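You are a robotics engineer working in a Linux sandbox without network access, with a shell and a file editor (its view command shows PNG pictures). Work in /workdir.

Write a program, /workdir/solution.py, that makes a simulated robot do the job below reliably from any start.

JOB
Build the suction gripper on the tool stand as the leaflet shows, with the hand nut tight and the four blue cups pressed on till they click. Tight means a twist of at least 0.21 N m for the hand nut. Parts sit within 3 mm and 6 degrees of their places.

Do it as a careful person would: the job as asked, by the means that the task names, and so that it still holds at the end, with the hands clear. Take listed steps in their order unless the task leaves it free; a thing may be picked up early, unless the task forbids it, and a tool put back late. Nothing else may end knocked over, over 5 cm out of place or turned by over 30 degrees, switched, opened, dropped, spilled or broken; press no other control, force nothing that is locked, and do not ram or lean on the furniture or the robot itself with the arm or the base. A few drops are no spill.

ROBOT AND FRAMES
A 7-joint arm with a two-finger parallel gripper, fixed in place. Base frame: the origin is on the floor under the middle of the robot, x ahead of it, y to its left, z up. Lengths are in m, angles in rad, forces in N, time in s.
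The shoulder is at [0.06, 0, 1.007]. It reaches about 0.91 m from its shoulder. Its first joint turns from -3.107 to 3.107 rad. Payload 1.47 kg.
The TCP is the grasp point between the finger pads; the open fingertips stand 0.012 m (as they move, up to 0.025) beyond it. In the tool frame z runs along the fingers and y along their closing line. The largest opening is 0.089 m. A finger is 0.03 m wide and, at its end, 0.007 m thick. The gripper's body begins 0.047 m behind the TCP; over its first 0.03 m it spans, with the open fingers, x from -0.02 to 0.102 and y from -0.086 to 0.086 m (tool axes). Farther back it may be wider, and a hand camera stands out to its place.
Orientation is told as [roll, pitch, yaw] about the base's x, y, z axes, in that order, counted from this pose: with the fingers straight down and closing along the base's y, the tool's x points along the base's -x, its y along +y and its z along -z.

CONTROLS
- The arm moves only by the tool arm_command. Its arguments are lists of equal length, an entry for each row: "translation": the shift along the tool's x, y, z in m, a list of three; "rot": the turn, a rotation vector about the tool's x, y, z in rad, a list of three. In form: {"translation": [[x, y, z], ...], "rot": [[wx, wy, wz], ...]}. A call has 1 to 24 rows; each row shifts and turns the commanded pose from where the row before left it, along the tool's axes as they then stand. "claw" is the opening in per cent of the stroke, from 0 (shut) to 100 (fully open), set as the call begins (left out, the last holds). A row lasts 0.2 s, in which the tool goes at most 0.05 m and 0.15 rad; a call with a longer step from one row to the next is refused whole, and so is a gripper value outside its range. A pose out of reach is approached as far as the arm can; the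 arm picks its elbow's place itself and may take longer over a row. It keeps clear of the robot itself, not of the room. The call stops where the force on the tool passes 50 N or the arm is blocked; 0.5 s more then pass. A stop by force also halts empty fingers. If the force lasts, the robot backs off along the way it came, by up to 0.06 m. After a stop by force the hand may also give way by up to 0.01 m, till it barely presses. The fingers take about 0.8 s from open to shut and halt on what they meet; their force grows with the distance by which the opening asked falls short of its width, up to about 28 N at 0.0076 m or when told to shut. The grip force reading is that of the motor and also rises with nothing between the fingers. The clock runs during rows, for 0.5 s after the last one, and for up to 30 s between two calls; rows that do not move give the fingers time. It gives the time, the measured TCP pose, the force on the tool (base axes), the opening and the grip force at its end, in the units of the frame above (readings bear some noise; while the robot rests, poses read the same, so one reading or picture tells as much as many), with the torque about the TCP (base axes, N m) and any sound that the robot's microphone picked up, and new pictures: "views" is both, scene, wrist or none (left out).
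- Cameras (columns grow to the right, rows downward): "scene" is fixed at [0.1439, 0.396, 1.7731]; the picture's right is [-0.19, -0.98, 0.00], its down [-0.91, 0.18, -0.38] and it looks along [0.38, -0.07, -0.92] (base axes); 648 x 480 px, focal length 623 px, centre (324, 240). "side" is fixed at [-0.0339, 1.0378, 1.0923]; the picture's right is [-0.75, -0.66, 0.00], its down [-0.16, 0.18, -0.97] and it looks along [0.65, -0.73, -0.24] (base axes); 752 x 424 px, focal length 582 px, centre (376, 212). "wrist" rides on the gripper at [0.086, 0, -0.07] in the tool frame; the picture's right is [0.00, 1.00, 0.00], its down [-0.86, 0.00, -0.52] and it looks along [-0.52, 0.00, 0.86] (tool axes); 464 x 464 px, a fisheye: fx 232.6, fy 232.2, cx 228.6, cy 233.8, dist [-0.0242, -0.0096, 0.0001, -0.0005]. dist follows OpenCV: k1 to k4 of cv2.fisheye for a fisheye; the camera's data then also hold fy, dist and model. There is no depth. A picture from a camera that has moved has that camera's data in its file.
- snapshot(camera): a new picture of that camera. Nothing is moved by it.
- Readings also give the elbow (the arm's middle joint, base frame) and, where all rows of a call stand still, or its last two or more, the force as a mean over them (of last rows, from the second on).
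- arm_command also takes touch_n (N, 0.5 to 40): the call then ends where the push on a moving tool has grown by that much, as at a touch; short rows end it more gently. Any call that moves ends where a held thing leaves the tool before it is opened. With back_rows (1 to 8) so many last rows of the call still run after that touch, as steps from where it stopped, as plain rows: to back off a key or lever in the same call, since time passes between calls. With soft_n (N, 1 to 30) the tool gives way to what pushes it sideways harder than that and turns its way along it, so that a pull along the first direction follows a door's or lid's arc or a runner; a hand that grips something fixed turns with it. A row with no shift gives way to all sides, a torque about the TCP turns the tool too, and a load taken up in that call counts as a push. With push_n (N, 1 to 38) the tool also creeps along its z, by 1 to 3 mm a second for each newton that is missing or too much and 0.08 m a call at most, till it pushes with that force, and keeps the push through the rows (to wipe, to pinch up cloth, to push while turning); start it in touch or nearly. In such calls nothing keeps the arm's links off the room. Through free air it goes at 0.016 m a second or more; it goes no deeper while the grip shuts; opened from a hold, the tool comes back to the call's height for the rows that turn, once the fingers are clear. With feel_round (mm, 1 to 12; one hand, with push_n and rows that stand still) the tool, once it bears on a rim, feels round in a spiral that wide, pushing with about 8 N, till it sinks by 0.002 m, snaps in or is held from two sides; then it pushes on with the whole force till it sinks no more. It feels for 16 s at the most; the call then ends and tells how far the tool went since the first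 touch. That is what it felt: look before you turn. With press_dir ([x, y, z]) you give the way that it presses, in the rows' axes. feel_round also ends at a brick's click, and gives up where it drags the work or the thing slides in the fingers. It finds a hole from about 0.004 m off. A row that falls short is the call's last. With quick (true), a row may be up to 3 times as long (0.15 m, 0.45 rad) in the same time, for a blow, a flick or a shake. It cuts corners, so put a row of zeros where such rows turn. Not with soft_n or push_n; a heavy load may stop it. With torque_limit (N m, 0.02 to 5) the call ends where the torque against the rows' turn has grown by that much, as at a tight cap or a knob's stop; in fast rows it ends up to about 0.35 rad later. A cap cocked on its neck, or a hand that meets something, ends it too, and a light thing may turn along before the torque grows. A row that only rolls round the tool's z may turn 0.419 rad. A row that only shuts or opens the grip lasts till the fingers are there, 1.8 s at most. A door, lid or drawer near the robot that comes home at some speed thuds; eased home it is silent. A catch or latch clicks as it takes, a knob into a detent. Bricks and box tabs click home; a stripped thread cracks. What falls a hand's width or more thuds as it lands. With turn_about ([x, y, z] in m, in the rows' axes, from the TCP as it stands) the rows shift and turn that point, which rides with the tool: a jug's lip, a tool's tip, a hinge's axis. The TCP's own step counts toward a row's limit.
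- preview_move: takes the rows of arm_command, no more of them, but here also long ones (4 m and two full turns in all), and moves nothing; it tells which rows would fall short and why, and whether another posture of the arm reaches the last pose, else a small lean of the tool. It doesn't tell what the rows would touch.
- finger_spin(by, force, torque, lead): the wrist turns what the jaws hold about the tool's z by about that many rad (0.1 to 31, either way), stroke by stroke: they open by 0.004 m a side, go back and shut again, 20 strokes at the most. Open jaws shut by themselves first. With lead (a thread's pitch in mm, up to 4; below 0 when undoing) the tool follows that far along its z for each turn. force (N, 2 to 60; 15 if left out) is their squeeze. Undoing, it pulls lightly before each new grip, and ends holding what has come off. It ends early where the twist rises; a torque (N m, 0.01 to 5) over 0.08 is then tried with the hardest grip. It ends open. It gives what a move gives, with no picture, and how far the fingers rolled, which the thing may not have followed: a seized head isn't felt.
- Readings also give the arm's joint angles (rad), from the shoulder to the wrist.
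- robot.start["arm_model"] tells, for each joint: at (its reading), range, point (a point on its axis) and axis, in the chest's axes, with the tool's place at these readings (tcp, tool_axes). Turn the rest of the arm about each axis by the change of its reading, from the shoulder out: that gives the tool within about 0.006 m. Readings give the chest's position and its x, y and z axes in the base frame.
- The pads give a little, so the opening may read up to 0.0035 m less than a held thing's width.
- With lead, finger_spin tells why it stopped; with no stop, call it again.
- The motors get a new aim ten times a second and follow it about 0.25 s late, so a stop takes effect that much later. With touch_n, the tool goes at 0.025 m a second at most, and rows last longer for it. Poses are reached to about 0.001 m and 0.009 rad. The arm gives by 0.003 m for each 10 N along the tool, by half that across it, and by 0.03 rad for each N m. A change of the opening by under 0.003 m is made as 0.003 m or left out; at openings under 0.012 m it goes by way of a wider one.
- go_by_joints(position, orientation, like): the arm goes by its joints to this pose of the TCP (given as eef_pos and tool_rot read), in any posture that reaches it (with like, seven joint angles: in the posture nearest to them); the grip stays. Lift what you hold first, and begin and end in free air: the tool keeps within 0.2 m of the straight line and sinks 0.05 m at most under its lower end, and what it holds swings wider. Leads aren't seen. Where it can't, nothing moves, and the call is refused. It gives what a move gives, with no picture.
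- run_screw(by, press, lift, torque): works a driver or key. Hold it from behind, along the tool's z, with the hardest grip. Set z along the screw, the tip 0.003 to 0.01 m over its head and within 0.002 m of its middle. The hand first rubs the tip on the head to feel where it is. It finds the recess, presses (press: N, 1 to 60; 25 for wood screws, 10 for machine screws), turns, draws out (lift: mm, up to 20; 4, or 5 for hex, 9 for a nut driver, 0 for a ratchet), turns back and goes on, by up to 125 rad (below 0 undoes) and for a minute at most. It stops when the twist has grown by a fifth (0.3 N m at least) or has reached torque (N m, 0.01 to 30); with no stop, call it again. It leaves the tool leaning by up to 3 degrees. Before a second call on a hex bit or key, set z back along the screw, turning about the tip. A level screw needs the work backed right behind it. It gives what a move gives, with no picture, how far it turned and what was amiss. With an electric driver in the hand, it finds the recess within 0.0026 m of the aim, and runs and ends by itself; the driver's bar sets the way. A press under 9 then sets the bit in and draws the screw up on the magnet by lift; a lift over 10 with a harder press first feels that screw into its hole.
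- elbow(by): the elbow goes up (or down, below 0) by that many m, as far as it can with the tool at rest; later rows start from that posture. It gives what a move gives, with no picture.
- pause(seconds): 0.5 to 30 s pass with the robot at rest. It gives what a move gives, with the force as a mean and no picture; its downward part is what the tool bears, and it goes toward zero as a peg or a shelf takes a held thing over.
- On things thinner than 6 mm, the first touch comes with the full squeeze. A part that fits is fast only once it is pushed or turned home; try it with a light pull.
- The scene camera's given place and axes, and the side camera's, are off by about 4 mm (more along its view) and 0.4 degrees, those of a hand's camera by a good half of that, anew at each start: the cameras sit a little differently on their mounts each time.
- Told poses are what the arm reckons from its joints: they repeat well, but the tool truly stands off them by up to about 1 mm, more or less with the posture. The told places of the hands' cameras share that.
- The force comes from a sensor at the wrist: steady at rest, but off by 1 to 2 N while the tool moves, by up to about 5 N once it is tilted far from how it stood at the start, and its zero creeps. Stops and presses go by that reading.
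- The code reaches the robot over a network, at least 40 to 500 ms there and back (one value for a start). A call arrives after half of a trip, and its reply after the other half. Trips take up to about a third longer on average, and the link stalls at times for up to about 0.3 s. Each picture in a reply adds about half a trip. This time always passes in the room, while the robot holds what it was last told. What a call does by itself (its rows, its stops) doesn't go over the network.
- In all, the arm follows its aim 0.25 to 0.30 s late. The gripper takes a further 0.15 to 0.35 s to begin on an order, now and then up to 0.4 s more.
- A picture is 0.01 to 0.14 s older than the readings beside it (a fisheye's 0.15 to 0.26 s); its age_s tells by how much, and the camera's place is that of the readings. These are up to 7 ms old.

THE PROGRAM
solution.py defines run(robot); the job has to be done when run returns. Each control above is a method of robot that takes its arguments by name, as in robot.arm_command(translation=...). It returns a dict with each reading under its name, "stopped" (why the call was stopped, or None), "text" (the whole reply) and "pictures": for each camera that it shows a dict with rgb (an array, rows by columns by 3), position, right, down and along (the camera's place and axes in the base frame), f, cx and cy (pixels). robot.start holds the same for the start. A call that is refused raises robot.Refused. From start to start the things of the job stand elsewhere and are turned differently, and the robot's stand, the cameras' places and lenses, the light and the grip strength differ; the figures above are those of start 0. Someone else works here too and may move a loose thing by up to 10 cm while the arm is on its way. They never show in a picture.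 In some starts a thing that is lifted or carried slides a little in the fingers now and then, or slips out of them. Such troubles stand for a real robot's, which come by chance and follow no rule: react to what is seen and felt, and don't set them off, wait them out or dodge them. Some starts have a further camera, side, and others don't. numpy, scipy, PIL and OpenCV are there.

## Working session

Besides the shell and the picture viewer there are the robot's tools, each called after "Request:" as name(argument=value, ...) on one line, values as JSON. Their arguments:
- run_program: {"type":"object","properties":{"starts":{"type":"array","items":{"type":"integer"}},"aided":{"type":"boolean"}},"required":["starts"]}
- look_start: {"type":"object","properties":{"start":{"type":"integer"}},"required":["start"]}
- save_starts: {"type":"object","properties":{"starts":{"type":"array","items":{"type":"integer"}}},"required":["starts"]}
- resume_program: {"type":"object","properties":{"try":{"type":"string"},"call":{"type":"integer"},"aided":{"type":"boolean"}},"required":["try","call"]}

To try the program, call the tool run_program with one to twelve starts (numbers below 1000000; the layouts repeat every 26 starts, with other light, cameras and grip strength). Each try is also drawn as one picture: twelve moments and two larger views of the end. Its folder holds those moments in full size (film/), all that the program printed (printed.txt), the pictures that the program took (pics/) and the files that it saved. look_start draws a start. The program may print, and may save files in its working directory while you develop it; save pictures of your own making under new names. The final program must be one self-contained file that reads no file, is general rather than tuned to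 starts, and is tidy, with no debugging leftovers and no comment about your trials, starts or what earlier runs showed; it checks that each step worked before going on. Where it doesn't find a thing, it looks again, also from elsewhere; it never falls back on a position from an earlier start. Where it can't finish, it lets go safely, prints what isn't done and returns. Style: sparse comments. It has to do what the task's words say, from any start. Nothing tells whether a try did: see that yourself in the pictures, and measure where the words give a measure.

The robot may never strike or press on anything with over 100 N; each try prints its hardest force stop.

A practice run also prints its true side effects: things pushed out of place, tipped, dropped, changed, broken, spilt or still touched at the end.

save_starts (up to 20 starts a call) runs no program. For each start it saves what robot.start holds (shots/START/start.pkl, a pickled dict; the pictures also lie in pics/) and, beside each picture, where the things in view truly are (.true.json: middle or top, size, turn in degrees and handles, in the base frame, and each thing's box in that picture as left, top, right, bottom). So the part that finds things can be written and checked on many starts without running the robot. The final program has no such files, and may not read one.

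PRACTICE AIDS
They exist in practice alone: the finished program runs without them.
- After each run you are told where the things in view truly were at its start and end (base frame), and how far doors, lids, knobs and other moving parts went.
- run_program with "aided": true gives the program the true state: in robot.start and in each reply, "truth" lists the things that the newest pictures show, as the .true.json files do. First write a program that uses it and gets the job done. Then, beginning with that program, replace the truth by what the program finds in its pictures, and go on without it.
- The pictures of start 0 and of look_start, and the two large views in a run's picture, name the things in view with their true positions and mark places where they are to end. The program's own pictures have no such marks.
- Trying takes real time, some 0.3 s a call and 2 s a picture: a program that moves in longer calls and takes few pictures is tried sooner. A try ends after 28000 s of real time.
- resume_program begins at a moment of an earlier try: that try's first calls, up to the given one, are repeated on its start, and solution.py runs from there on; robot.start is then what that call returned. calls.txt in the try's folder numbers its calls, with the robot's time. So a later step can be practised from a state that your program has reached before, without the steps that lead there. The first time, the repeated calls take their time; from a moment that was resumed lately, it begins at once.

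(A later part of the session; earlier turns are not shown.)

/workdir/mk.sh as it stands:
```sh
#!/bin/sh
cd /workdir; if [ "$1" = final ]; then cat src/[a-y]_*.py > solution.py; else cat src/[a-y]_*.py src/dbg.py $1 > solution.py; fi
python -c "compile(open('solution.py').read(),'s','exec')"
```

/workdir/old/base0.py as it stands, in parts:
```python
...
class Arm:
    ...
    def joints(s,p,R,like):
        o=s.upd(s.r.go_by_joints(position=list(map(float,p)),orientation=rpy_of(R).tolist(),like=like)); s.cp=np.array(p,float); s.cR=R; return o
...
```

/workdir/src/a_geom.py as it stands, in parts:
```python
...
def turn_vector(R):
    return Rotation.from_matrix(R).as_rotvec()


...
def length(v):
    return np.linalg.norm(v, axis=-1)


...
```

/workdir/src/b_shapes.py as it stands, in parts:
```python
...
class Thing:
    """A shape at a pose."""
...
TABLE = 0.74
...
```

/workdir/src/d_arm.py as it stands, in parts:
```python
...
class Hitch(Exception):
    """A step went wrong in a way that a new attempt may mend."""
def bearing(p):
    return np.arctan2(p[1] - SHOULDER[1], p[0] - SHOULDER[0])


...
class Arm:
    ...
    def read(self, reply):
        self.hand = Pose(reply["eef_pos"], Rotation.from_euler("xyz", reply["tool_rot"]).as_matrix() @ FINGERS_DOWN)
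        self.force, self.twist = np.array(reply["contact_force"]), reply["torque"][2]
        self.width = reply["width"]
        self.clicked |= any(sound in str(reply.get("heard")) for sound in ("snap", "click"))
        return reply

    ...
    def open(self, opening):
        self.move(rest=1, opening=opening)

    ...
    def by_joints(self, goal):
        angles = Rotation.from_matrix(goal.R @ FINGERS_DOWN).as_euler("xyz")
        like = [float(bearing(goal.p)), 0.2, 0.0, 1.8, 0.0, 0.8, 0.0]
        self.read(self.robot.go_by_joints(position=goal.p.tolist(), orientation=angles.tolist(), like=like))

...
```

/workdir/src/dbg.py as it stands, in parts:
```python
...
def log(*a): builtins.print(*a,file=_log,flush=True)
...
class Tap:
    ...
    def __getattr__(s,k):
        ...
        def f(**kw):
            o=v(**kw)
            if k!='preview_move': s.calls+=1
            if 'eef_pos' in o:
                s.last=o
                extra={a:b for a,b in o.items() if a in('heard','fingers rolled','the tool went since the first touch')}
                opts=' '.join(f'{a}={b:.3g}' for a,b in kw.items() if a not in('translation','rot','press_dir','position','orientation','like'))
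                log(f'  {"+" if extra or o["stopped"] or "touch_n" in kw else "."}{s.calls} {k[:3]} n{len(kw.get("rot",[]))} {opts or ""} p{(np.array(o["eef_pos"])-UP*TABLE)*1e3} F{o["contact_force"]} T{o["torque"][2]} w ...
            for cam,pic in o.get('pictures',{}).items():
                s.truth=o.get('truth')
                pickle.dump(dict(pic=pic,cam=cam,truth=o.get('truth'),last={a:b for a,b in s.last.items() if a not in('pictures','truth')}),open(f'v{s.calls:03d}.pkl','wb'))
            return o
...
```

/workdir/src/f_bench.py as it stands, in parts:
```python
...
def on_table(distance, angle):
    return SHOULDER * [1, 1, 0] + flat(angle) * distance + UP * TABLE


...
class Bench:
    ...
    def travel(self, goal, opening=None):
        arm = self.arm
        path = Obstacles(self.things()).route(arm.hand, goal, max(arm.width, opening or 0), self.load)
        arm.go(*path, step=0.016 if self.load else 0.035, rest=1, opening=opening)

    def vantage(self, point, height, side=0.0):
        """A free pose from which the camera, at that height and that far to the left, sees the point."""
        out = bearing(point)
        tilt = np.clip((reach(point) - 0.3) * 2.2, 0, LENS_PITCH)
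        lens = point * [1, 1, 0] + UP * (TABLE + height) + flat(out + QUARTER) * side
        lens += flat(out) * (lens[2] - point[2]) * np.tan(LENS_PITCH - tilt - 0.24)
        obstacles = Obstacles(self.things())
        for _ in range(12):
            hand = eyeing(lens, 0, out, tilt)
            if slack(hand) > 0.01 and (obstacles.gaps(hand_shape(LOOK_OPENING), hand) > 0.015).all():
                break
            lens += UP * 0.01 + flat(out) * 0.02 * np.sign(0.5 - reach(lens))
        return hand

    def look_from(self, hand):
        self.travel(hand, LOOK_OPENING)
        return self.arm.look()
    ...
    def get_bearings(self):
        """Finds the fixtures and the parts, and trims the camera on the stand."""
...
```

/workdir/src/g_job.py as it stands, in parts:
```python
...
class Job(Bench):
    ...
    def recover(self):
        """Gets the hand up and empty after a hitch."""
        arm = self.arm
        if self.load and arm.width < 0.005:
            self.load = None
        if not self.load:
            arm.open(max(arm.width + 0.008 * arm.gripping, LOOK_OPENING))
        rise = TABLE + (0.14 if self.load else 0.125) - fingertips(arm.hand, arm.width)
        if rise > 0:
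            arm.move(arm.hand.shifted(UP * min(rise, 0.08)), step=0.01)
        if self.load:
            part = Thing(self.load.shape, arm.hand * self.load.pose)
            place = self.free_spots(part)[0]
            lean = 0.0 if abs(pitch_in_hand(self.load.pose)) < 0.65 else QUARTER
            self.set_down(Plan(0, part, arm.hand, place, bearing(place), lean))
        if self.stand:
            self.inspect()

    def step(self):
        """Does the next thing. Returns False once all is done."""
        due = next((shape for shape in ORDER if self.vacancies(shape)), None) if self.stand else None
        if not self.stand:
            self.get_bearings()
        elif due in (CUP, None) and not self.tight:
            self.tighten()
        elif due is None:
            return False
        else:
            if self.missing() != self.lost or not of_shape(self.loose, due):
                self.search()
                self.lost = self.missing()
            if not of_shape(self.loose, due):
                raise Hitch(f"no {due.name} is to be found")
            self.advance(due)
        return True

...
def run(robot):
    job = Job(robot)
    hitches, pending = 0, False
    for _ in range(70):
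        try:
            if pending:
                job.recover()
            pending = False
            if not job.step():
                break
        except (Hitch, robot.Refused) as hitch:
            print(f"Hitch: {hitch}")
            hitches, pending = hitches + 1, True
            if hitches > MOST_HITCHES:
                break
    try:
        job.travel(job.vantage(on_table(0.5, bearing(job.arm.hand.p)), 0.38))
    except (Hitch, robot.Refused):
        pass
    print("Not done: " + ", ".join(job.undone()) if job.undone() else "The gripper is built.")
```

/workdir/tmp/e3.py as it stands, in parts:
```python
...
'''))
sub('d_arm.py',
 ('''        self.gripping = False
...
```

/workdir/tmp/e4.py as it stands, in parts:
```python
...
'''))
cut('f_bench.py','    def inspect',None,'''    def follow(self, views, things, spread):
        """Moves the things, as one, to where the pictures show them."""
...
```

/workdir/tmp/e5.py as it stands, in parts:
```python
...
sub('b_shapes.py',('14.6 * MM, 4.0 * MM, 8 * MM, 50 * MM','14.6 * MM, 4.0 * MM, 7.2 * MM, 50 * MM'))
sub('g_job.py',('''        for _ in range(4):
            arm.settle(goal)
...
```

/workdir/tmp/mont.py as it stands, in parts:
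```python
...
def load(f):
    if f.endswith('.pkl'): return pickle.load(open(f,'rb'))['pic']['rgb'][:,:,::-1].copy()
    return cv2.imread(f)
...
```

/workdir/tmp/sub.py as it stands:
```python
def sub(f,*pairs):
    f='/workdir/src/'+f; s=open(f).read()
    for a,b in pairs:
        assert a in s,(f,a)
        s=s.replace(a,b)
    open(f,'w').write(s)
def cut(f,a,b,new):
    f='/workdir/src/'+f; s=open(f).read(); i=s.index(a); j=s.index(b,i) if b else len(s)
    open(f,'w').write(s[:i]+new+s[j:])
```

```bash
cd /workdir && cat > tmp/e6.py <<'EOF'
from sub import *
sub('d_arm.py',('''        self.width = reply["width"]
''','''        self.width, self.joints = reply["width"], reply["joint angles"]
'''))
sub('f_bench.py',('''rest=1, opening=opening)

''','''rest=1, opening=opening)
        if length(arm.hand.p - goal.p) > 0.015 or length(turn_vector(arm.hand.R.T @ goal.R)) > 0.1:
            raise Hitch("the arm doesn't get there")

    def rest(self):
        self.travel(self.vantage(on_table(0.58, np.clip(bearing(self.arm.hand.p), -0.6, 0.6)), 0.38))

    def unwind(self):
        """Brings the elbow back over the arm if it has wandered aside."""
        if abs(self.arm.joints[2]) > 0.5:
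            try:
                self.rest()
            except Hitch:
                if self.arm.hand.p[2] < TABLE + 0.2:
                    raise
            self.arm.by_joints(self.arm.hand)

'''))
sub('g_job.py',('''        if not self.stand:
            self.get_bearings()
        elif due in''','''        if self.stand and due:
            self.unwind()
        if not self.stand:
            self.get_bearings()
        elif due in'''),
 ('''        if self.load:
            part = Thing(self.load.shape''','''        if self.stand:
            self.unwind()
        if self.load:
            part = Thing(self.load.shape'''),
 ('job.travel(job.vantage(on_table(0.5, bearing(job.arm.hand.p)), 0.38))','job.rest()'))
sub('dbg.py',("w{o[\"width\"]*1e3:.1f}'","w{o[\"width\"]*1e3:.1f} j{o[\"joint angles\"][2]:.1f}'"))
EOF
cd tmp && python3 e6.py && cd .. && for s in 209 212 215 218; do echo == $s; grep '^\[' runs/020_start$s/log.txt | grep -v 'step\|inspect\|take\|examine' | awk '{printf "%s%s %s | ",$1,$2,($2=="move_aside"?$3:"")}'; echo; done; grep -A60 'move_aside cup' runs/020_start212/log.txt | grep -v '^  \.\|follow' | cut -c1-160 | head -50
```

```text
== 209
[0]get_bearings  | [1]overview  | [25]move_aside cup | [37]set_down  | [62]mount  | [99]mount  | [126]mount  | [152]mount  | [179]mount  | [227]mount  | [267]mount  | [275]screw_down  | [301]tighten  | [326]mount  | [376]mount  | [416]mount  | [451]mount  | 
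== 212
[0]get_bearings  | [1]overview  | [25]move_aside stem | [36]set_down  | [64]mount  | [95]mount  | [127]mount  | [154]mount  | [182]mount  | [214]mount  | [246]mount  | [278]screw_down  | [302]tighten  | [331]mount  | [371]mount  | [425]mount  | [453]move_aside cup | [466]set_down  | [476]move_aside cup | [486]set_down  | [505]mount  | 
== 215
[0]get_bearings  | [1]overview  | [25]move_aside nut | [38]set_down  | [63]mount  | [97]mount  | [129]mount  | [157]mount  | [175]move_aside stem | [188]set_down  | [202]move_aside stem | [212]set_down  | [233]mount  | [255]recover  | [271]recover  | [287]recover  | [297]move_aside retainer | [303]recover  | [313]move_aside retainer | [319]recover  | [335]recover  | 
== 218
[0]get_bearings  | [1]overview  | [25]move_aside cup | [35]set_down  | [61]mount  | [96]mount  | [123]mount  | [168]mount  | [204]mount  | [248]recover  | [264]recover  | [280]recover  | [296]recover  | [312]recover  | [328]recover  | 
[453] move_aside cup [ 627.  -100.1   28.5] y-0.0 a[0.5 0.7] t=1095.5
  plan cup 0.2s None
  plan cup 0.2s cost 3.54 swivel -0.00 tilt 0.91 -> [ 565.1 -123.6    0. ] swivel 0.00 lean 1.68
[453] take  t=1095.5
  fit@455 sight cup [ 626.3 -100.    28.5] y0.0 a[0.5 0.7] d[-0.7  0.1 -0. ] s0.76 | err [0.4 0.1 1. ] tilt 180
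  +460 arm n9 touch_n=6 p[615.1 -96.9  30.7] F[0.8, -1.2, -0.4] T0.14 w42.4  
  fit@462 sight cup [ 626.5 -100.2   28.5] y0.0 a[0.5 0.7] d[ 0.2 -0.1 -0. ] s0.86 | err [0.6 0.  1. ] tilt 180
  held@464 cup [ 625.4 -100.7   37. ] y-9.7 a[-3.   1.4] d[ 6.2  0.4 -6. ] | err [-1.3 -0.3  9.6] tilt 180
[466] set_down  t=1115.2
  held@468 cup [ 587.3 -129.8   48.4] y157.9 a[-55.5  14.3] d[ 1.2 -0.4 -0.3] | err [10.2 -2.4  2.7] tilt 96
  +470 arm n13 touch_n=2.5 p[ 575.5 -126.4   30.9] F[-0.4, 0.3, 0.5] T0.01 w19.9  
[472] step t=1128.4
[472] examine cup [ 578.1 -126.7   19.8] y-16.8 a[-55.3  13.8] t=1128.4
  fit@476 measure cup [ 582.2 -123.1   13.9] y161.0 a[-54.9  16.2] d[ 4.2  4.2 -3.9] s0.83 | err [ 0.3 -0.3  0.5] tilt 86
[476] move_aside cup [ 582.2 -123.1   13.9] y161.0 a[-54.9  16.2] t=1135.6
  plan cup 0.1s cost 4.09 swivel -0.06 tilt 1.00 -> [ 526.2 -114.1    0. ] swivel 0.00 lean 0.00
[476] take  t=1135.6
  fit@478 sight cup [ 581.9 -122.9   13.9] y162.0 a[-55.2  15.2] d[-0.4 -0.  -0. ] s0.87 | err [-0.1 -0.3  0.5] tilt 86
  +480 arm n9 touch_n=6 p[ 556.2 -115.6   28.6] F[0.8, -1.1, 0.0] T0.14 w42.0  
  fit@482 sight cup [ 581.8 -123.1   13.9] y161.0 a[-54.9  16.2] d[-0. -0.  0.] s0.90 | err [-0.2 -0.3  0.5] tilt 86
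  held@484 cup [ 582.4 -123.7   15.4] y167.6 a[-55.3  14.9] d[ 1.7  0.6 -0.2] | err [ 0.4 -0.2  1.8] tilt 85
[486] set_down  t=1151.2
  held@488 cup [ 527.9 -114.6   29.3] y166.3 a[-0.8 -0.3] d[-0.3 -0.2 -0.4] | err [ 1.7 -0.7 -0.2] tilt 3
  +490 arm n13 touch_n=2.5 p[ 538.6 -117.6   30.4] F[-0.4, 0.1, 0.7] T-0.02 w19.9  
[492] step t=1164.4
[492] examine cup [ 526.3 -114.5    2.9] y166.3 a[-0.1 -0.2] t=1164.4
  fit@496 measure cup [ 528.1 -115.5    0.7] y166.3 a[-3.8  1.1] d[ 1.  -0.7 -2.3] s0.85 | err [ 1.2 -0.3  0.2] tilt 0
  fit@496 measure cup [ 526.9 -115.2    0. ] y166.3 a[-0.  0.] d[-0.3  0.1  0. ] s0.82 | err [ 0.9 -0.2 -0.5] tilt 0
  plan cup 0.1s cost 0.00 swivel -0.00 tilt 0.00 -> [590.1 250.2  91.9] swivel 0.00 lean 0.00
[496] take  t=1171.6
  fit@498 sight cup [ 526.7 -115.2    0. ] y166.3 a[-0.  0.] d[-0.2  0.  -0. ] s0.85 | err [ 0.7 -0.2 -0.5] tilt 0
  +499 arm n8 touch_n=6 p[ 526.5 -115.4   31.2] F[0.1, -0.3, 0.6] T-0.01 w42.4  
  fit@501 sight cup [ 526.2 -115.1    0. ] y166.3 a[-0.  0.] d[-0.5  0.   0. ] s0.65 | err [ 0.2 -0.1 -0.5] tilt 0
  held@503 cup None
[505] mount  t=1185.9
  held@511 cup [590.7 249.7 111.1] y-154.9 a[ 0.1 -0.2] d[-0.   0.5 -0.3] | err [ 0.7 -0.4 -0.4] tilt 1
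  fit@511 line_up group [0.2 0.  0. ] y-0.0 a[ 0. -0.] d[ 0.2 -0.  -0. ] s0.63 
  +512 arm n14 touch_n=3 p[590.9 250.6 121.8] F[-0.8, 0.2, 0.8] T-0.02 w29.2  STOP stopped in row 14: the force on the tool changed by as much as was asked; the
  +514 arm n3 push_n=20 feel_round=4 p[590.3 250.1 120.1] F[0.7, 0.4, 0.8] T-0.01 w29.2 {'the tool went since the first touch': [-0.0008, -0.0006, -0.0016], 'he
[517] inspect cup [590.  249.9  90.7] y-155.1 a[-0.1 -0. ] t=1221.3
  fit@521 measure cup [590.5 249.5  92.9] y-155.3 a[-0.8  1.5] d[ 0.3 -0.1  2.2] s0.73 | err [ 0.3 -0.1  1.4] tilt 0
  fit@521 measure cup [590.7 250.   91.9] y-155.3 a[-0.  0.] d[0.5 0.1 0. ] s0.67 | err [ 0.7 -0.   0.4] tilt 0
[521] step t=1227.1
END 522 calls 1615 s
```

```bash
cd /workdir && ./mk.sh
```

```text
(no output)
```

Request:
run_program(starts=[241,244,210,211,213,214], aided=true)

```text
start 241: the program ran to its end; ended at 1331 s after 671 calls; force stops 0; side effects: none; picture: runs/021_start241/film.png
truly, at the start (base frame, m): cross manifold middle [0.456, 0.602, 0.75], turned -67.0 degrees; cross retainer middle [0.69, 0.52, 0.758], turned -90.0 degrees; brass stem middle [0.633, 0.404, 0.769], turned -126.0 degrees; brass stem middle [0.53, 0.411, 0.769], turned -142.0 degrees; brass stem middle [0.462, 0.4, 0.769], turned -19.0 degrees; brass stem middle [0.725, 0.169, 0.748], turned -96.0 degrees; suction cup middle [0.759, 0.364, 0.754], turned 27.0 degrees; suction cup middle [0.65, -0.041, 0.754], turned 72.0 degrees; suction cup middle [0.495, 0.069, 0.759], turned -10.0 degrees; suction cup middle [0.317, 0.31, 0.754], turned 90.0 degrees; hand nut middle [0.647, 0.322, 0.751], turned -111.0 degrees
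truly, at the end (base frame, m): cross manifold middle [0.59, 0.35, 0.785], turned -89.0 degrees; cross retainer middle [0.591, 0.35, 0.801], turned -180.0 degrees; brass stem middle [0.541, 0.35, 0.809], turned -78.0 degrees; brass stem middle [0.59, 0.401, 0.809], turned -156.0 degrees; brass stem middle [0.592, 0.301, 0.809], turned -35.0 degrees; brass stem middle [0.641, 0.351, 0.809], turned 165.0 degrees; suction cup middle [0.541, 0.35, 0.845], turned 35.0 degrees; suction cup middle [0.641, 0.351, 0.845], turned 109.0 degrees; suction cup middle [0.592, 0.301, 0.845], turned 21.0 degrees; suction cup middle [0.59, 0.401, 0.845], turned 77.0 degrees; hand nut middle [0.59, 0.35, 0.813], turned 40.0 degrees
Hitch: the part left the fingers
Hitch: the part left the fingers
The gripper is built.

start 244: the program ran to its end; ended at 1019 s after 460 calls; force stops 0; side effects: none; picture: runs/021_start244/film.png
truly, at the start (base frame, m): cross manifold middle [0.478, 0.322, 0.75], turned 32.0 degrees; cross retainer middle [0.69, 0.47, 0.758], turned -90.0 degrees; brass stem middle [0.767, 0.163, 0.769], turned 38.0 degrees; brass stem middle [0.511, 0.16, 0.774], turned -75.0 degrees; brass stem middle [0.682, 0.107, 0.769], turned -51.0 degrees; brass stem middle [0.539, -0.116, 0.769], turned -107.0 degrees; suction cup middle [0.343, 0.22, 0.754], turned -46.0 degrees; suction cup middle [0.69, 0.306, 0.754], turned 150.0 degrees; suction cup middle [0.617, 0.193, 0.759], turned 43.0 degrees; suction cup middle [0.738, -0.01, 0.754], turned 32.0 degrees; hand nut middle [0.762, 0.102, 0.749], turned 43.0 degrees
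truly, at the end (base frame, m): cross manifold middle [0.59, 0.3, 0.785], turned 1.0 degrees; cross retainer middle [0.591, 0.299, 0.801], turned -89.0 degrees; brass stem middle [0.541, 0.299, 0.809], turned 56.0 degrees; brass stem middle [0.641, 0.301, 0.809], turned -67.0 degrees; brass stem middle [0.592, 0.25, 0.809], turned -13.0 degrees; brass stem middle [0.59, 0.35, 0.809], turned -60.0 degrees; suction cup middle [0.592, 0.25, 0.845], turned -58.0 degrees; suction cup middle [0.641, 0.301, 0.845], turned 163.0 degrees; suction cup middle [0.59, 0.35, 0.845], turned -113.0 degrees; suction cup middle [0.541, 0.299, 0.845], turned 65.0 degrees; hand nut middle [0.59, 0.3, 0.813], turned 94.0 degrees
Hitch: a part has been moved
The gripper is built.

start 210: the program ran to its end; ended at 1140 s after 543 calls; force stops 0; side effects: none; picture: runs/021_start210/film.png
truly, at the start (base frame, m): cross manifold middle [0.41, 0.414, 0.75], turned 21.0 degrees; cross retainer middle [0.74, 0.47, 0.758], turned -90.0 degrees; brass stem middle [0.475, 0.265, 0.769], turned 57.0 degrees; brass stem middle [0.59, 0.244, 0.769], turned -46.0 degrees; brass stem middle [0.615, 0.178, 0.774], turned 92.0 degrees; brass stem middle [0.683, 0.211, 0.769], turned 65.0 degrees; suction cup middle [0.626, 0.405, 0.754], turned 85.0 degrees; suction cup middle [0.503, 0.114, 0.754], turned 25.0 degrees; suction cup middle [0.693, -0.06, 0.754], turned -133.0 degrees; suction cup middle [0.777, 0.191, 0.754], turned 78.0 degrees; hand nut middle [0.716, 0.369, 0.749], turned 92.0 degrees
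truly, at the end (base frame, m): cross manifold middle [0.64, 0.3, 0.785], turned -2.0 degrees; cross retainer middle [0.641, 0.3, 0.801], turned -92.0 degrees; brass stem middle [0.691, 0.299, 0.809], turned 40.0 degrees; brass stem middle [0.642, 0.351, 0.809], turned -45.0 degrees; brass stem middle [0.639, 0.25, 0.809], turned 97.0 degrees; brass stem middle [0.591, 0.302, 0.809], turned 178.0 degrees; suction cup middle [0.633, 0.666, 0.753], turned 27.0 degrees; suction cup middle [0.591, 0.302, 0.845], turned 41.0 degrees; suction cup middle [0.639, 0.25, 0.845], turned -102.0 degrees; suction cup middle [0.642, 0.351, 0.845], turned 91.0 degrees; hand nut middle [0.64, 0.3, 0.813], turned 34.0 degrees
Hitch: the part left the fingers
Hitch: there is no way to take the cup
Hitch: there is no way to take the cup
Hitch: there is no way to take the cup
Hitch: there is no way to take the cup
Hitch: there is no way to take the cup
Hitch: there is no way to take the cup
Not done: 1 x cup

start 211: the program ran to its end; ended at 1032 s after 490 calls; force stops 0; side effects: none; picture: runs/021_start211/film.png
truly, at the start (base frame, m): cross manifold middle [0.403, 0.051, 0.75], turned -87.0 degrees; cross retainer middle [0.69, 0.27, 0.758], turned -90.0 degrees; brass stem middle [0.674, 0.048, 0.769], turned 122.0 degrees; brass stem middle [0.555, 0.039, 0.769], turned -114.0 degrees; brass stem middle [0.734, 0.061, 0.769], turned 14.0 degrees; brass stem middle [0.439, -0.079, 0.769], turned 113.0 degrees; suction cup middle [0.518, 0.241, 0.754], turned 168.0 degrees; suction cup middle [0.743, -0.22, 0.754], turned 95.0 degrees; suction cup middle [0.55, -0.296, 0.754], turned -58.0 degrees; suction cup middle [0.596, -0.123, 0.759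], turned 79.0 degrees; hand nut middle [0.718, -0.106, 0.749], turned 80.0 degrees
truly, at the end (base frame, m): cross manifold middle [0.59, 0.1, 0.785], turned -94.0 degrees; cross retainer middle [0.589, 0.099, 0.801], turned -95.0 degrees; brass stem middle [0.639, 0.096, 0.809], turned 122.0 degrees; brass stem middle [0.54, 0.104, 0.809], turned -79.0 degrees; brass stem middle [0.586, 0.05, 0.809], turned -38.0 degrees; brass stem middle [0.593, 0.15, 0.809], turned 149.0 degrees; suction cup middle [0.54, 0.104, 0.845], turned 154.0 degrees; suction cup middle [0.586, 0.05, 0.845], turned 120.0 degrees; suction cup middle [0.593, 0.15, 0.845], turned -18.0 degrees; suction cup middle [0.639, 0.096, 0.845], turned 103.0 degrees; hand nut middle [0.59, 0.1, 0.813], turned 126.0 degrees; leaflet middle [0.88, 0.03, 0.873], turned -91.0 degrees
Hitch: a part has been moved
The gripper is built.

start 213: the program ran to its end; ended at 886 s after 437 calls; force stops 0; side effects: none; picture: runs/021_start213/film.png
truly, at the start (base frame, m): cross manifold middle [0.404, 0.593, 0.75], turned 125.0 degrees; cross retainer middle [0.69, 0.52, 0.758], turned -90.0 degrees; brass stem middle [0.387, 0.371, 0.769], turned 150.0 degrees; brass stem middle [0.608, 0.143, 0.774], turned 94.0 degrees; brass stem middle [0.57, 0.425, 0.769], turned 50.0 degrees; brass stem middle [0.719, 0.161, 0.769], turned -176.0 degrees; suction cup middle [0.689, 0.066, 0.754], turned -161.0 degrees; suction cup middle [0.692, 0.304, 0.754], turned -46.0 degrees; suction cup middle [0.568, 0.084, 0.759], turned -22.0 degrees; suction cup middle [0.776, 0.064, 0.754], turned 46.0 degrees; hand nut middle [0.5, 0.418, 0.749], turned 87.0 degrees
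truly, at the end (base frame, m): cross manifold middle [0.59, 0.35, 0.785], turned 92.0 degrees; cross retainer middle [0.591, 0.35, 0.801], turned -88.0 degrees; brass stem middle [0.592, 0.3, 0.809], turned 135.0 degrees; brass stem middle [0.589, 0.401, 0.809], turned 128.0 degrees; brass stem middle [0.541, 0.349, 0.809], turned 171.0 degrees; brass stem middle [0.641, 0.352, 0.809], turned -160.0 degrees; suction cup middle [0.589, 0.401, 0.845], turned -132.0 degrees; suction cup middle [0.541, 0.349, 0.845], turned 22.0 degrees; suction cup middle [0.592, 0.301, 0.845], turned -3.0 degrees; suction cup middle [0.641, 0.352, 0.845], turned 69.0 degrees; hand nut middle [0.59, 0.35, 0.813], turned -28.0 degrees
The gripper is built.

start 214: the program ran to its end; ended at 1135 s after 494 calls; force stops 0; side effects: none; picture: runs/021_start214/film.png
truly, at the start (base frame, m): cross manifold middle [0.479, 0.45, 0.75], turned 171.0 degrees; cross retainer middle [0.69, 0.47, 0.758], turned -90.0 degrees; brass stem middle [0.705, 0.06, 0.769], turned -99.0 degrees; brass stem middle [0.7, -0.112, 0.769], turned 158.0 degrees; brass stem middle [0.518, 0.244, 0.769], turned -54.0 degrees; brass stem middle [0.412, 0.206, 0.769], turned -177.0 degrees; suction cup middle [0.721, 0.295, 0.754], turned -25.0 degrees; suction cup middle [0.427, 0.024, 0.754], turned -89.0 degrees; suction cup middle [0.512, 0.31, 0.754], turned 97.0 degrees; suction cup middle [0.451, 0.27, 0.754], turned -71.0 degrees; hand nut middle [0.661, 0.313, 0.749], turned 152.0 degrees
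truly, at the end (base frame, m): cross manifold middle [0.59, 0.3, 0.785], turned 90.0 degrees; cross retainer middle [0.591, 0.299, 0.801], turned -90.0 degrees; brass stem middle [0.541, 0.299, 0.809], turned -77.0 degrees; brass stem middle [0.59, 0.249, 0.809], turned -167.0 degrees; brass stem middle [0.641, 0.3, 0.809], turned -47.0 degrees; brass stem middle [0.59, 0.35, 0.809], turned -168.0 degrees; suction cup middle [0.641, 0.3, 0.845], turned -3.0 degrees; suction cup middle [0.541, 0.299, 0.845], turned -62.0 degrees; suction cup middle [0.59, 0.249, 0.845], turned 131.0 degrees; suction cup middle [0.59, 0.35, 0.845], turned -85.0 degrees; hand nut middle [0.59, 0.3, 0.813], turned 143.0 degrees
Hitch: a part has been moved
The gripper is built.
```

```bash
cd /workdir; cat > ov.sh <<'EOF'
#!/bin/sh
for d in /workdir/runs/$1*; do echo "== $(basename $d) $(tail -n1 $d/log.txt)"; grep '^\[\|^HITCH\|LEFT' $d/log.txt | grep -v 'step\|inspect\|take\|examine\|set_down\|bearings\|screw_down' | awk '{if($1=="HITCH")printf "!%s | ",substr($0,7); else if($1=="LEFT") printf "LEFT %s ",$2; else printf "%s%s%s ",$1,($2=="mount"?"m":$2),($2=="move_aside"?":"$3:"")}'; echo; done
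EOF
chmod +x ov.sh; ./ov.sh 021
```

```text
== 021_start210 END 543 calls 1199 s
[1]overview [25]move_aside:nut [60]m [117]m [149]m [186]m [220]m [250]m [279]m [317]tighten [351]m !the part left the fingers | [353]recover [375]m [431]m [468]m [490]move_aside:cup [490]recover [500]move_aside:cup [500]recover [510]move_aside:cup [510]recover [520]move_aside:cup [520]recover [530]move_aside:cup [530]recover [542]move_aside:cup 
== 021_start211 END 490 calls 1236 s
[1]overview LEFT manifold !a part has been moved | [32]recover [54]m [85]m [110]m [161]m [197]m [227]m [262]m [301]tighten [329]m [370]m [416]m [462]m 
== 021_start213 END 437 calls 1043 s
[1]overview [34]m [73]m [103]m [139]m [169]m [201]m [231]m [273]tighten [305]m [339]m [374]m [412]m 
== 021_start214 END 494 calls 1248 s
[1]overview [25]move_aside:nut LEFT nut !a part has been moved | [31]recover [41]move_aside:nut [65]move_aside:cup [100]m [132]m [158]m [186]m [215]m [250]m [314]m [347]tighten [381]m [418]m [449]m [479]m 
== 021_start241 END 671 calls 1388 s
[1]overview [25]move_aside:nut !the part left the fingers | [37]recover [47]overview [65]overview [83]overview [121]m [163]m [190]m [227]m [266]move_aside:stem [294]move_aside:stem [334]m [363]m !the part left the fingers | [365]recover [375]move_aside:retainer [413]m LEFT nut [443]move_aside:nut [465]move_aside:nut [499]m [532]tighten [562]m [595]m [623]m [654]m 
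== 021_start244 END 460 calls 1119 s
[1]overview [25]move_aside:cup LEFT cup !a part has been moved | [30]recover [51]m [97]m [126]m [161]m [189]m [219]m [249]m [281]tighten [306]m [326]move_aside:cup [362]m [395]m [414]move_aside:cup [445]m 
```

```bash
cd /workdir && cat > tmp/y1.py <<'EOF'
import pickle,glob,sys
for d in sorted(glob.glob('/workdir/runs/'+sys.argv[1]+'*')):
    last=None; out=[]
    for f in sorted(glob.glob(d+'/v*.pkl')):
        ts=pickle.load(open(f,'rb'))['truth'] or []
        y=tuple((t['yaw']+45)%90-45 for n in('manifold','retainer') for t in ts if n in t['name'] and .78<t['centre'][2]<.803 and t['foot_top_z'][0]>.77)
        if y and y!=last: out.append(f"{f[-7:-4]}:{'/'.join('%d'%a for a in y)}"); last=y
    print(d[-12:],' '.join(out))
EOF
python3 tmp/y1.py 02; grep -A22 '\] tighten' runs/021_start211/log.txt | cut -c1-130;  grep -B3 -A6 'STOP the twist' runs/021_start211/log.txt | cut -c1-150
```

```text
020_start209 081:0 161:1 187:0 192:1 200:0 248:0/1 315:0/0 428:0/1 436:0/0
020_start212 079:0 138:-2 198:-1 226:-1/-2
020_start215 078:0 243:1
020_start218 069:0 178:1
021_start210 077:0 129:-2 163:-1 231:-2 263:-2/-2
021_start211 067:0 178:2 210:1 243:1/0 297:-4/-5
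021_start213 048:0 083:1 118:2 150:1 178:2 211:2/2 291:1/2 354:2/2
021_start214 113:0 224:2 298:0/0
021_start241 140:0 196:-1 240:1 431:1/1 547:1/0
021_start244 073:0 137:1 171:2 202:1 233:1/2 295:1/1
[301] tighten t=641.4
  .302 arm n9 claw=53 p[590.7 100.  132. ] F[0.1, 0.1, -0.3] T-0.01 w46.7 j0.5  
  fit@303 tighten nut [590.2 100.4  63.9] y-1.5 a[-0. -0.] d[-0.6  0.5 -0. ] s0.76 | err [0.2 0.4 0.4] tilt 0
  +304 arm n9 touch_n=5 p[591.1  99.7  92.2] F[0.1, 0.0, -0.2] T-0.01 w46.7 j0.5  
  .305 arm n2  p[589.8 101.7  92.5] F[0.2, 0.1, -0.2] T-0.01 w46.7 j0.5  
  .306 arm n2  p[589.4 100.1  92.4] F[0.3, 0.2, -0.4] T0.0 w46.7 j0.5  
  .307 arm n2  p[590.5 100.8  92.5] F[0.2, 0.2, -0.5] T0.0 w46.7 j0.5  
  .308 arm n1 claw=0 p[590.6 100.7  92.5] F[0.3, 0.4, -0.2] T0.09 w31.5 j0.5  
  .309 arm n2  p[590.7 100.9  92.5] F[0.7, -0.5, -0.2] T0.38 w32.0 j0.4  
  .310 arm n3  p[590.6 100.8  92.5] F[0.4, -0.5, -0.2] T0.31 w32.0 j0.4  
  .311 arm n2  p[590.6 100.7  92.4] F[0.1, 0.1, -0.5] T0.26 w32.0 j0.4  
  .312 arm n3  p[590.8 100.8  92.4] F[0.2, -0.1, -0.4] T0.19 w31.5 j0.4  
  .313 arm n2  p[590.9 100.8  92.4] F[0.1, 0.1, -0.1] T0.35 w31.3 j0.4  
  .314 arm n2  p[591.1 100.9  92.3] F[1.0, -0.5, -0.2] T0.64 w31.3 j0.4  
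  .315 arm n1 claw=53 p[590.2 100.1  92.2] F[0.3, 0.0, -0.2] T0.0 w47.1 j0.4  
  .316 arm n4  p[590.7 100.1 137.4] F[0.0, -0.2, -0.5] T-0.01 w47.1 j0.4  
[316] step t=661.5
[316] examine cup [518.3 242.1   0. ] y0.0 a[0. 0.] t=661.5
  .317 arm n10 claw=33.8 p[486.6 129.5 117.6] F[0.3, 0.1, -0.3] T-0.01 w29.9 j0.4  
  .319 arm n8 claw=33.8 p[408.  279.5 118. ] F[0.3, -0.2, -0.3] T0.0 w29.9 j1.1  
  fit@320 measure cup [517.9 241.2   0.9] y-0.0 a[0.6 0.7] d[-0.3 -0.7  0.9] s0.94 | err [0.1 0.4 0.4] tilt 0
  fit@320 measure cup [518.3 241.5   0. ] y-0.0 a[-0. -0.] d[0.2 0.1 0. ] s0.96 | err [ 0.3  0.5 -0.5] tilt 0
  plan cup 0.1s cost 0.00 swivel 0.00 tilt 0.00 -> [540.5 104.1  92.1] swivel 0.00 lean 0.00
  .288 arm n24  p[590.9 100.3  89. ] F[0.8, -0.2, -0.3] T-0.01 w47.6 j-0.1  
  .289 arm n7  p[590.7 100.4  89.2] F[0.2, -0.2, -0.4] T0.0 w47.6 j0.0  
  .290 arm n2  p[590.5 100.1  88.2] F[0.3, 0.0, -0.1] T0.0 w47.6 j0.0  
  +291 fin n0 by=9 force=15 torque=0.3 lead=1.5 p[590.7 100.1  89.1] F[0.2, 0.0, -0.2] T0.0 w46.7 j-0.2 {'fingers rolled': 2.321} STOP the twist at th
  .292 arm n21  p[590.4 100.5  88.9] F[0.1, 0.0, -0.1] T-0.01 w46.7 j0.0  
  .293 arm n2  p[590.1 100.4  87.5] F[0.2, 0.0, -0.3] T0.0 w46.7 j0.0  
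  .294 arm n2  p[590.2 100.4  88.6] F[0.3, 0.1, -0.3] T-0.01 w46.7 j0.0  
  .295 arm n4  p[590.1 100.1 133.8] F[0.2, 0.1, -0.6] T0.0 w46.7 j0.1  
[295] inspect nut [591.  100.9  63.9] y0.0 a[0. 0.] t=631.3
  .296 arm n11 claw=33.8 p[514.4  -0.1 175. ] F[0.4, 0.1, -0.5] T-0.01 w29.9 j-0.0  
```

```bash
cd /workdir && grep -A14 '\[351\] mount' runs/021_start210/log.txt | cut -c1-170; grep -B12 '\[351\] mount' runs/021_start210/log.txt | cut -c1-170;  grep -B8 -A6 '\[490\] move_aside' runs/021_start210/log.txt | cut -c1-170
```

```text
[351] mount  t=777.8
  +352 arm n20  p[620.  387.7 145.2] F[-0.2, 1.1, -0.1] T0.0 w0.0 j0.3 {'heard': 'thud'} STOP stopped in row 9: the held thing left the tool; the commanded pose is now th
  .353 pau n0 seconds=0.6 p[620.  387.7 145.4] F[-0.2, 1.0, -0.4] T0.0 w0.0 j0.3  
HITCH the part left the fingers
[353] recover t=781.8
  .354 arm n1 claw=33.8 p[620.  387.7 145.4] F[-0.2, 1.0, -0.1] T0.0 w30.1 j0.3  
  .355 arm n1  p[619.8 387.8 149.6] F[-0.1, 1.0, -0.3] T0.0 w30.1 j0.3  
[355] inspect t=784.4
  .356 arm n13 claw=33.8 p[516.9 332.3 174.9] F[-0.5, 0.4, -1.3] T-0.04 w30.1 j0.2  
  .358 arm n8 claw=33.8 p[594.9 180.5 176.7] F[-0.5, 0.5, -1.4] T-0.05 w30.1 j0.3  
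  fit@359 follow group [-0.2  0.1  0. ] y-0.0 a[ 0. -0.] d[-0.2  0.1  0. ] s0.80 
  fit@359 follow group [-0.7  1.5  0. ] y-0.1 a[ 0. -0.] d[0. 0. 0.] s0.79 
  spot cup ['0.71 [634.2 652.6  11.7] y90.0 a[ 0.  56.9]']
[359] step t=790.7
[359] examine cup [777.5 191.5   0. ] y0.0 a[0. 0.] t=790.7
  fit@340 sight cup [625.8 405.3   0. ] y0.0 a[-0.  0.] d[-1.  -0.1  0. ] s0.91 | err [-0.2  0.3 -0.5] tilt 0
  .341 arm n2  p[625.1 405.   95.4] F[-0.3, 1.0, -0.2] T-0.01 w41.8 j0.4  
  .342 arm n2  p[626.6 405.1  95.5] F[-0.1, 1.0, -0.1] T0.0 w41.8 j0.4  
  .343 arm n2  p[625.2 405.   95.5] F[-0.3, 1.1, 0.0] T0.0 w41.8 j0.4  
  .344 arm n2  p[626.4 405.3  95.6] F[-0.3, 1.3, -0.3] T0.0 w41.8 j0.4  
  +345 arm n8 touch_n=6 p[626.8 405.1  31.6] F[-0.2, 1.1, -0.1] T0.0 w41.8 j0.4  
  .346 arm n2  p[626.1 405.   29.9] F[-0.1, 1.1, -0.3] T0.0 w41.8 j0.4  
  fit@347 sight cup [626.  405.5   0. ] y0.0 a[-0.  0.] d[0.2 0.2 0. ] s0.65 | err [ 0.   0.5 -0.5] tilt 0
  .348 arm n1 claw=0 p[626.1 405.3  30.4] F[-0.3, 1.1, 1.3] T0.0 w20.1 j0.4  
  held@349 cup [625.6 405.7   1.1] y-87.5 a[-0.2  0.1] d[-0.  -0.5 -0.6] | err [-0.4  0.8  0.6] tilt 1
  .350 arm n4  p[626.  405.6  44.5] F[0.0, 0.9, -0.4] T0.0 w20.1 j0.4  
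  .351 arm n2  p[625.5 405.3  64.4] F[-0.1, 1.2, -0.4] T0.0 w20.1 j0.4  
[351] mount  t=777.8
  fit@486 follow group [ 0.6 -1.2  0. ] y0.1 a[ 0. -0.] d[ 0. -0.  0.] s0.82 
  fit@486 measure cup [637.9 249.8  92.9] y-157.8 a[1.7 2.7] d[0.3 0.2 1.9] s0.89 | err [-0.7  0.4  1.4] tilt 0
  fit@486 measure cup [638.8 250.1  91.8] y-157.8 a[-0.  0.] d[ 0.5 -0.3  0. ] s0.81 | err [-0.2  0.1  0.3] tilt 0
[486] step t=1028.2
[486] examine cup [634.2 652.6  11.7] y90.0 a[ 0.  56.9] t=1028.2
  .487 arm n11 claw=33.8 p[642.5 543.9 116.5] F[-0.1, 0.9, -1.7] T-0.06 w30.4 j0.4  
  .489 arm n8 claw=33.8 p[512.3 655.5 115.2] F[-0.2, 0.9, -1.9] T-0.07 w30.4 j0.3  
  fit@490 measure cup [633.6 653.6   9.5] y90.0 a[-1.8 54.8] d[-1.   0.5  0.1] s0.91 | err [0.2 0.5 0.4] tilt 72
[490] move_aside cup [633.6 653.6   9.5] y90.0 a[-1.8 54.8] t=1036.2
  plan cup 0.0s None
  plan cup 0.0s None
  plan cup 0.0s None
  plan cup 0.0s None
  plan cup 0.0s None
  plan cup 0.0s None
```

```bash
cd /workdir && grep -n 'nut' runs/021_start241/log.txt | grep -v 'plan nut\|has_left' | cut -c1-150 | awk '!/spot nut \[\]/ || n++<2' | head -32; python3 - <<'EOF'
import pickle,glob
last=None
for f in sorted(glob.glob('/workdir/runs/021_start241/v*.pkl')):
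    for t in pickle.load(open(f,'rb'))['truth']:
        if 'nut' in t['name'] and (t['centre'],t['tilt'])!=last: last=(t['centre'],t['tilt']); print(f[-7:-4],last,end=' ')
EOF
```

```text
21:  spot nut ['0.77 [647.5 322.9   0. ] y0.0 a[0. 0.]']
27:[21] examine nut [647.5 322.9   0. ] y0.0 a[0. 0.] t=37.4
32:  fit@25 measure nut [643.8 323.5   2.8] y0.9 a[15.7 -4.6] d[-1.1 -0.1  2.4] s0.79 | err [-0.6  0.8  0.9] tilt 13
33:[25] move_aside nut [643.8 323.5   2.8] y0.9 a[15.7 -4.6] t=74.3
37:  fit@27 sight nut [644.2 323.9   2.8] y0.7 a[15.7 -4.6] d[ 0.3  0.3 -0. ] s0.82 | err [-0.2  1.1  0.9] tilt 13
41:  fit@31 sight nut [644.5 323.9   2.8] y-0.4 a[15.6 -4.9] d[ 0.3  0.  -0. ] s0.58 | err [0.1 1.1 0.9] tilt 13
43:  held@33 nut [641.  323.6   1.6] y-105.6 a[15.  -5.4] d[-1.8 -0.2  2.3] | err [-1.5 -0.3 -1.3] tilt 14
59:  spot nut []
71:  spot nut []
368:  spot nut ['0.67 [491.1 365.1   0. ] y0.0 a[0. 0.]']
556:[435] examine nut [491.1 365.1   0. ] y0.0 a[0. 0.] t=767.7
560:  LEFT nut [491.1 365.1   0. ] y0.0 a[0. 0.] | err [ 1.1 -6.9  0.5] tilt 180
561:  spot nut ['0.41 [489.7 372.2  19. ] y180.0 a[0. 0.]']
562:  fit@439 measure nut [490.  372.6  20. ] y180.0 a[0.3 0.6] d[0.4 0.4 1. ] s0.94 | err [0.1 0.7 1.5] tilt 180
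564:[439] examine nut [490.  372.6  20. ] y180.0 a[0.3 0.6] t=773.2
567:  fit@443 measure nut [490.  372.7  19.7] y179.6 a[-0.3 -0.3] d[-0.1  0.  -0.2] s0.95 | err [-0.   0.7  1.2] tilt 180
568:[443] move_aside nut [490.  372.7  19.7] y179.6 a[-0.3 -0.3] t=778.4
573:  fit@445 sight nut [489.4 372.6  19.7] y179.6 a[-0.3 -0.3] d[-0.6 -0.2  0. ] s0.84 | err [-0.6  0.5  1.2] tilt 180
578:  fit@449 sight nut [489.7 372.6  19.7] y179.6 a[-0.3 -0.3] d[0.2 0.1 0. ] s0.63 | err [-0.4  0.6  1.2] tilt 180
580:  held@451 nut [488.8 373.2  24.3] y29.6 a[-0.7 -0.1] d[ 3.  -0.3 -3.2] | err [-1.3  0.1  4.8] tilt 180
585:  held@455 nut [413.4 394.4  47.1] y46.3 a[-37.9 -41.8] d[-3.4  0.1  2.4] | err [0.2 0.5 0.4] tilt 97
593:[461] examine nut [413.3 394.9  16.9] y48.9 a[-38.1 -42.3] t=809.6
596:  fit@465 measure nut [415.2 399.1  17.8] y53.2 a[-38.3 -42.6] d[1.9 4.1 1.8] s0.88 | err [-0.2  0.1  1.7] tilt 90
597:[465] move_aside nut [415.2 399.1  17.8] y53.2 a[-38.3 -42.6] t=817.0
601:  fit@467 sight nut [414.5 398.7  17.8] y53.1 a[-38.4 -42.5] d[-0.7 -0.4  0. ] s0.73 | err [-0.8 -0.4  1.7] tilt 90
607:  fit@473 sight nut [414.7 398.7  17.8] y53.1 a[-38.4 -42.5] d[ 0.2 -0.  -0. ] s0.78 | err [-0.7 -0.4  1.7] tilt 90
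609:  held@475 nut [414.1 398.7  17.2] y48.1 a[-38.2 -42.7] d[-1.2 -0.1  0.4] | err [-0.2 -0.4  1.2] tilt 90
614:  held@479 nut [407.6 386.3  30.6] y-132.0 a[0.4 0.3] d[-0.1 -0.1 -0.1] | err [0.6 1.4 1.1] tilt 1
622:[485] examine nut [406.4 386.4   4. ] y-132.0 a[-0.2  0.3] t=853.7
625:  fit@489 measure nut [404.7 384.4   1. ] y-132.2 a[ 1.2 -0.1] d[-1.4 -2.  -3. ] s0.91 | err [-0.1  0.4  1.5] tilt 0
626:  fit@489 measure nut [405.1 384.5   0. ] y-132.2 a[0. 0.] d[0.1 0.1 0. ] s0.86 | err [0.1 0.5 0.5] tilt 0
630:  fit@491 sight nut [404.5 384.6   0. ] y-132.2 a[-0. -0.] d[-0.6  0.1 -0. ] s0.91 | err [-0.5  0.6  0.5] tilt 0
003 ([0.647, 0.322, 0.751], 13) 033 ([0.645, 0.323, 0.752], 14) 043 ([0.49, 0.372, 0.749], 180) 451 ([0.49, 0.373, 0.75], 180) 455 ([0.407, 0.387, 0.785], 97) 463 ([0.409, 0.392, 0.756], 90) 475 ([0.408, 0.392, 0.756], 90) 479 ([0.407, 0.385, 0.779], 1) 487 ([0.405, 0.384, 0.749], 0) 497 ([0.405, 0.384, 0.75], 0) 505 ([0.591, 0.35, 0.839], 0) 530 ([0.59, 0.35, 0.813], 0) 
```

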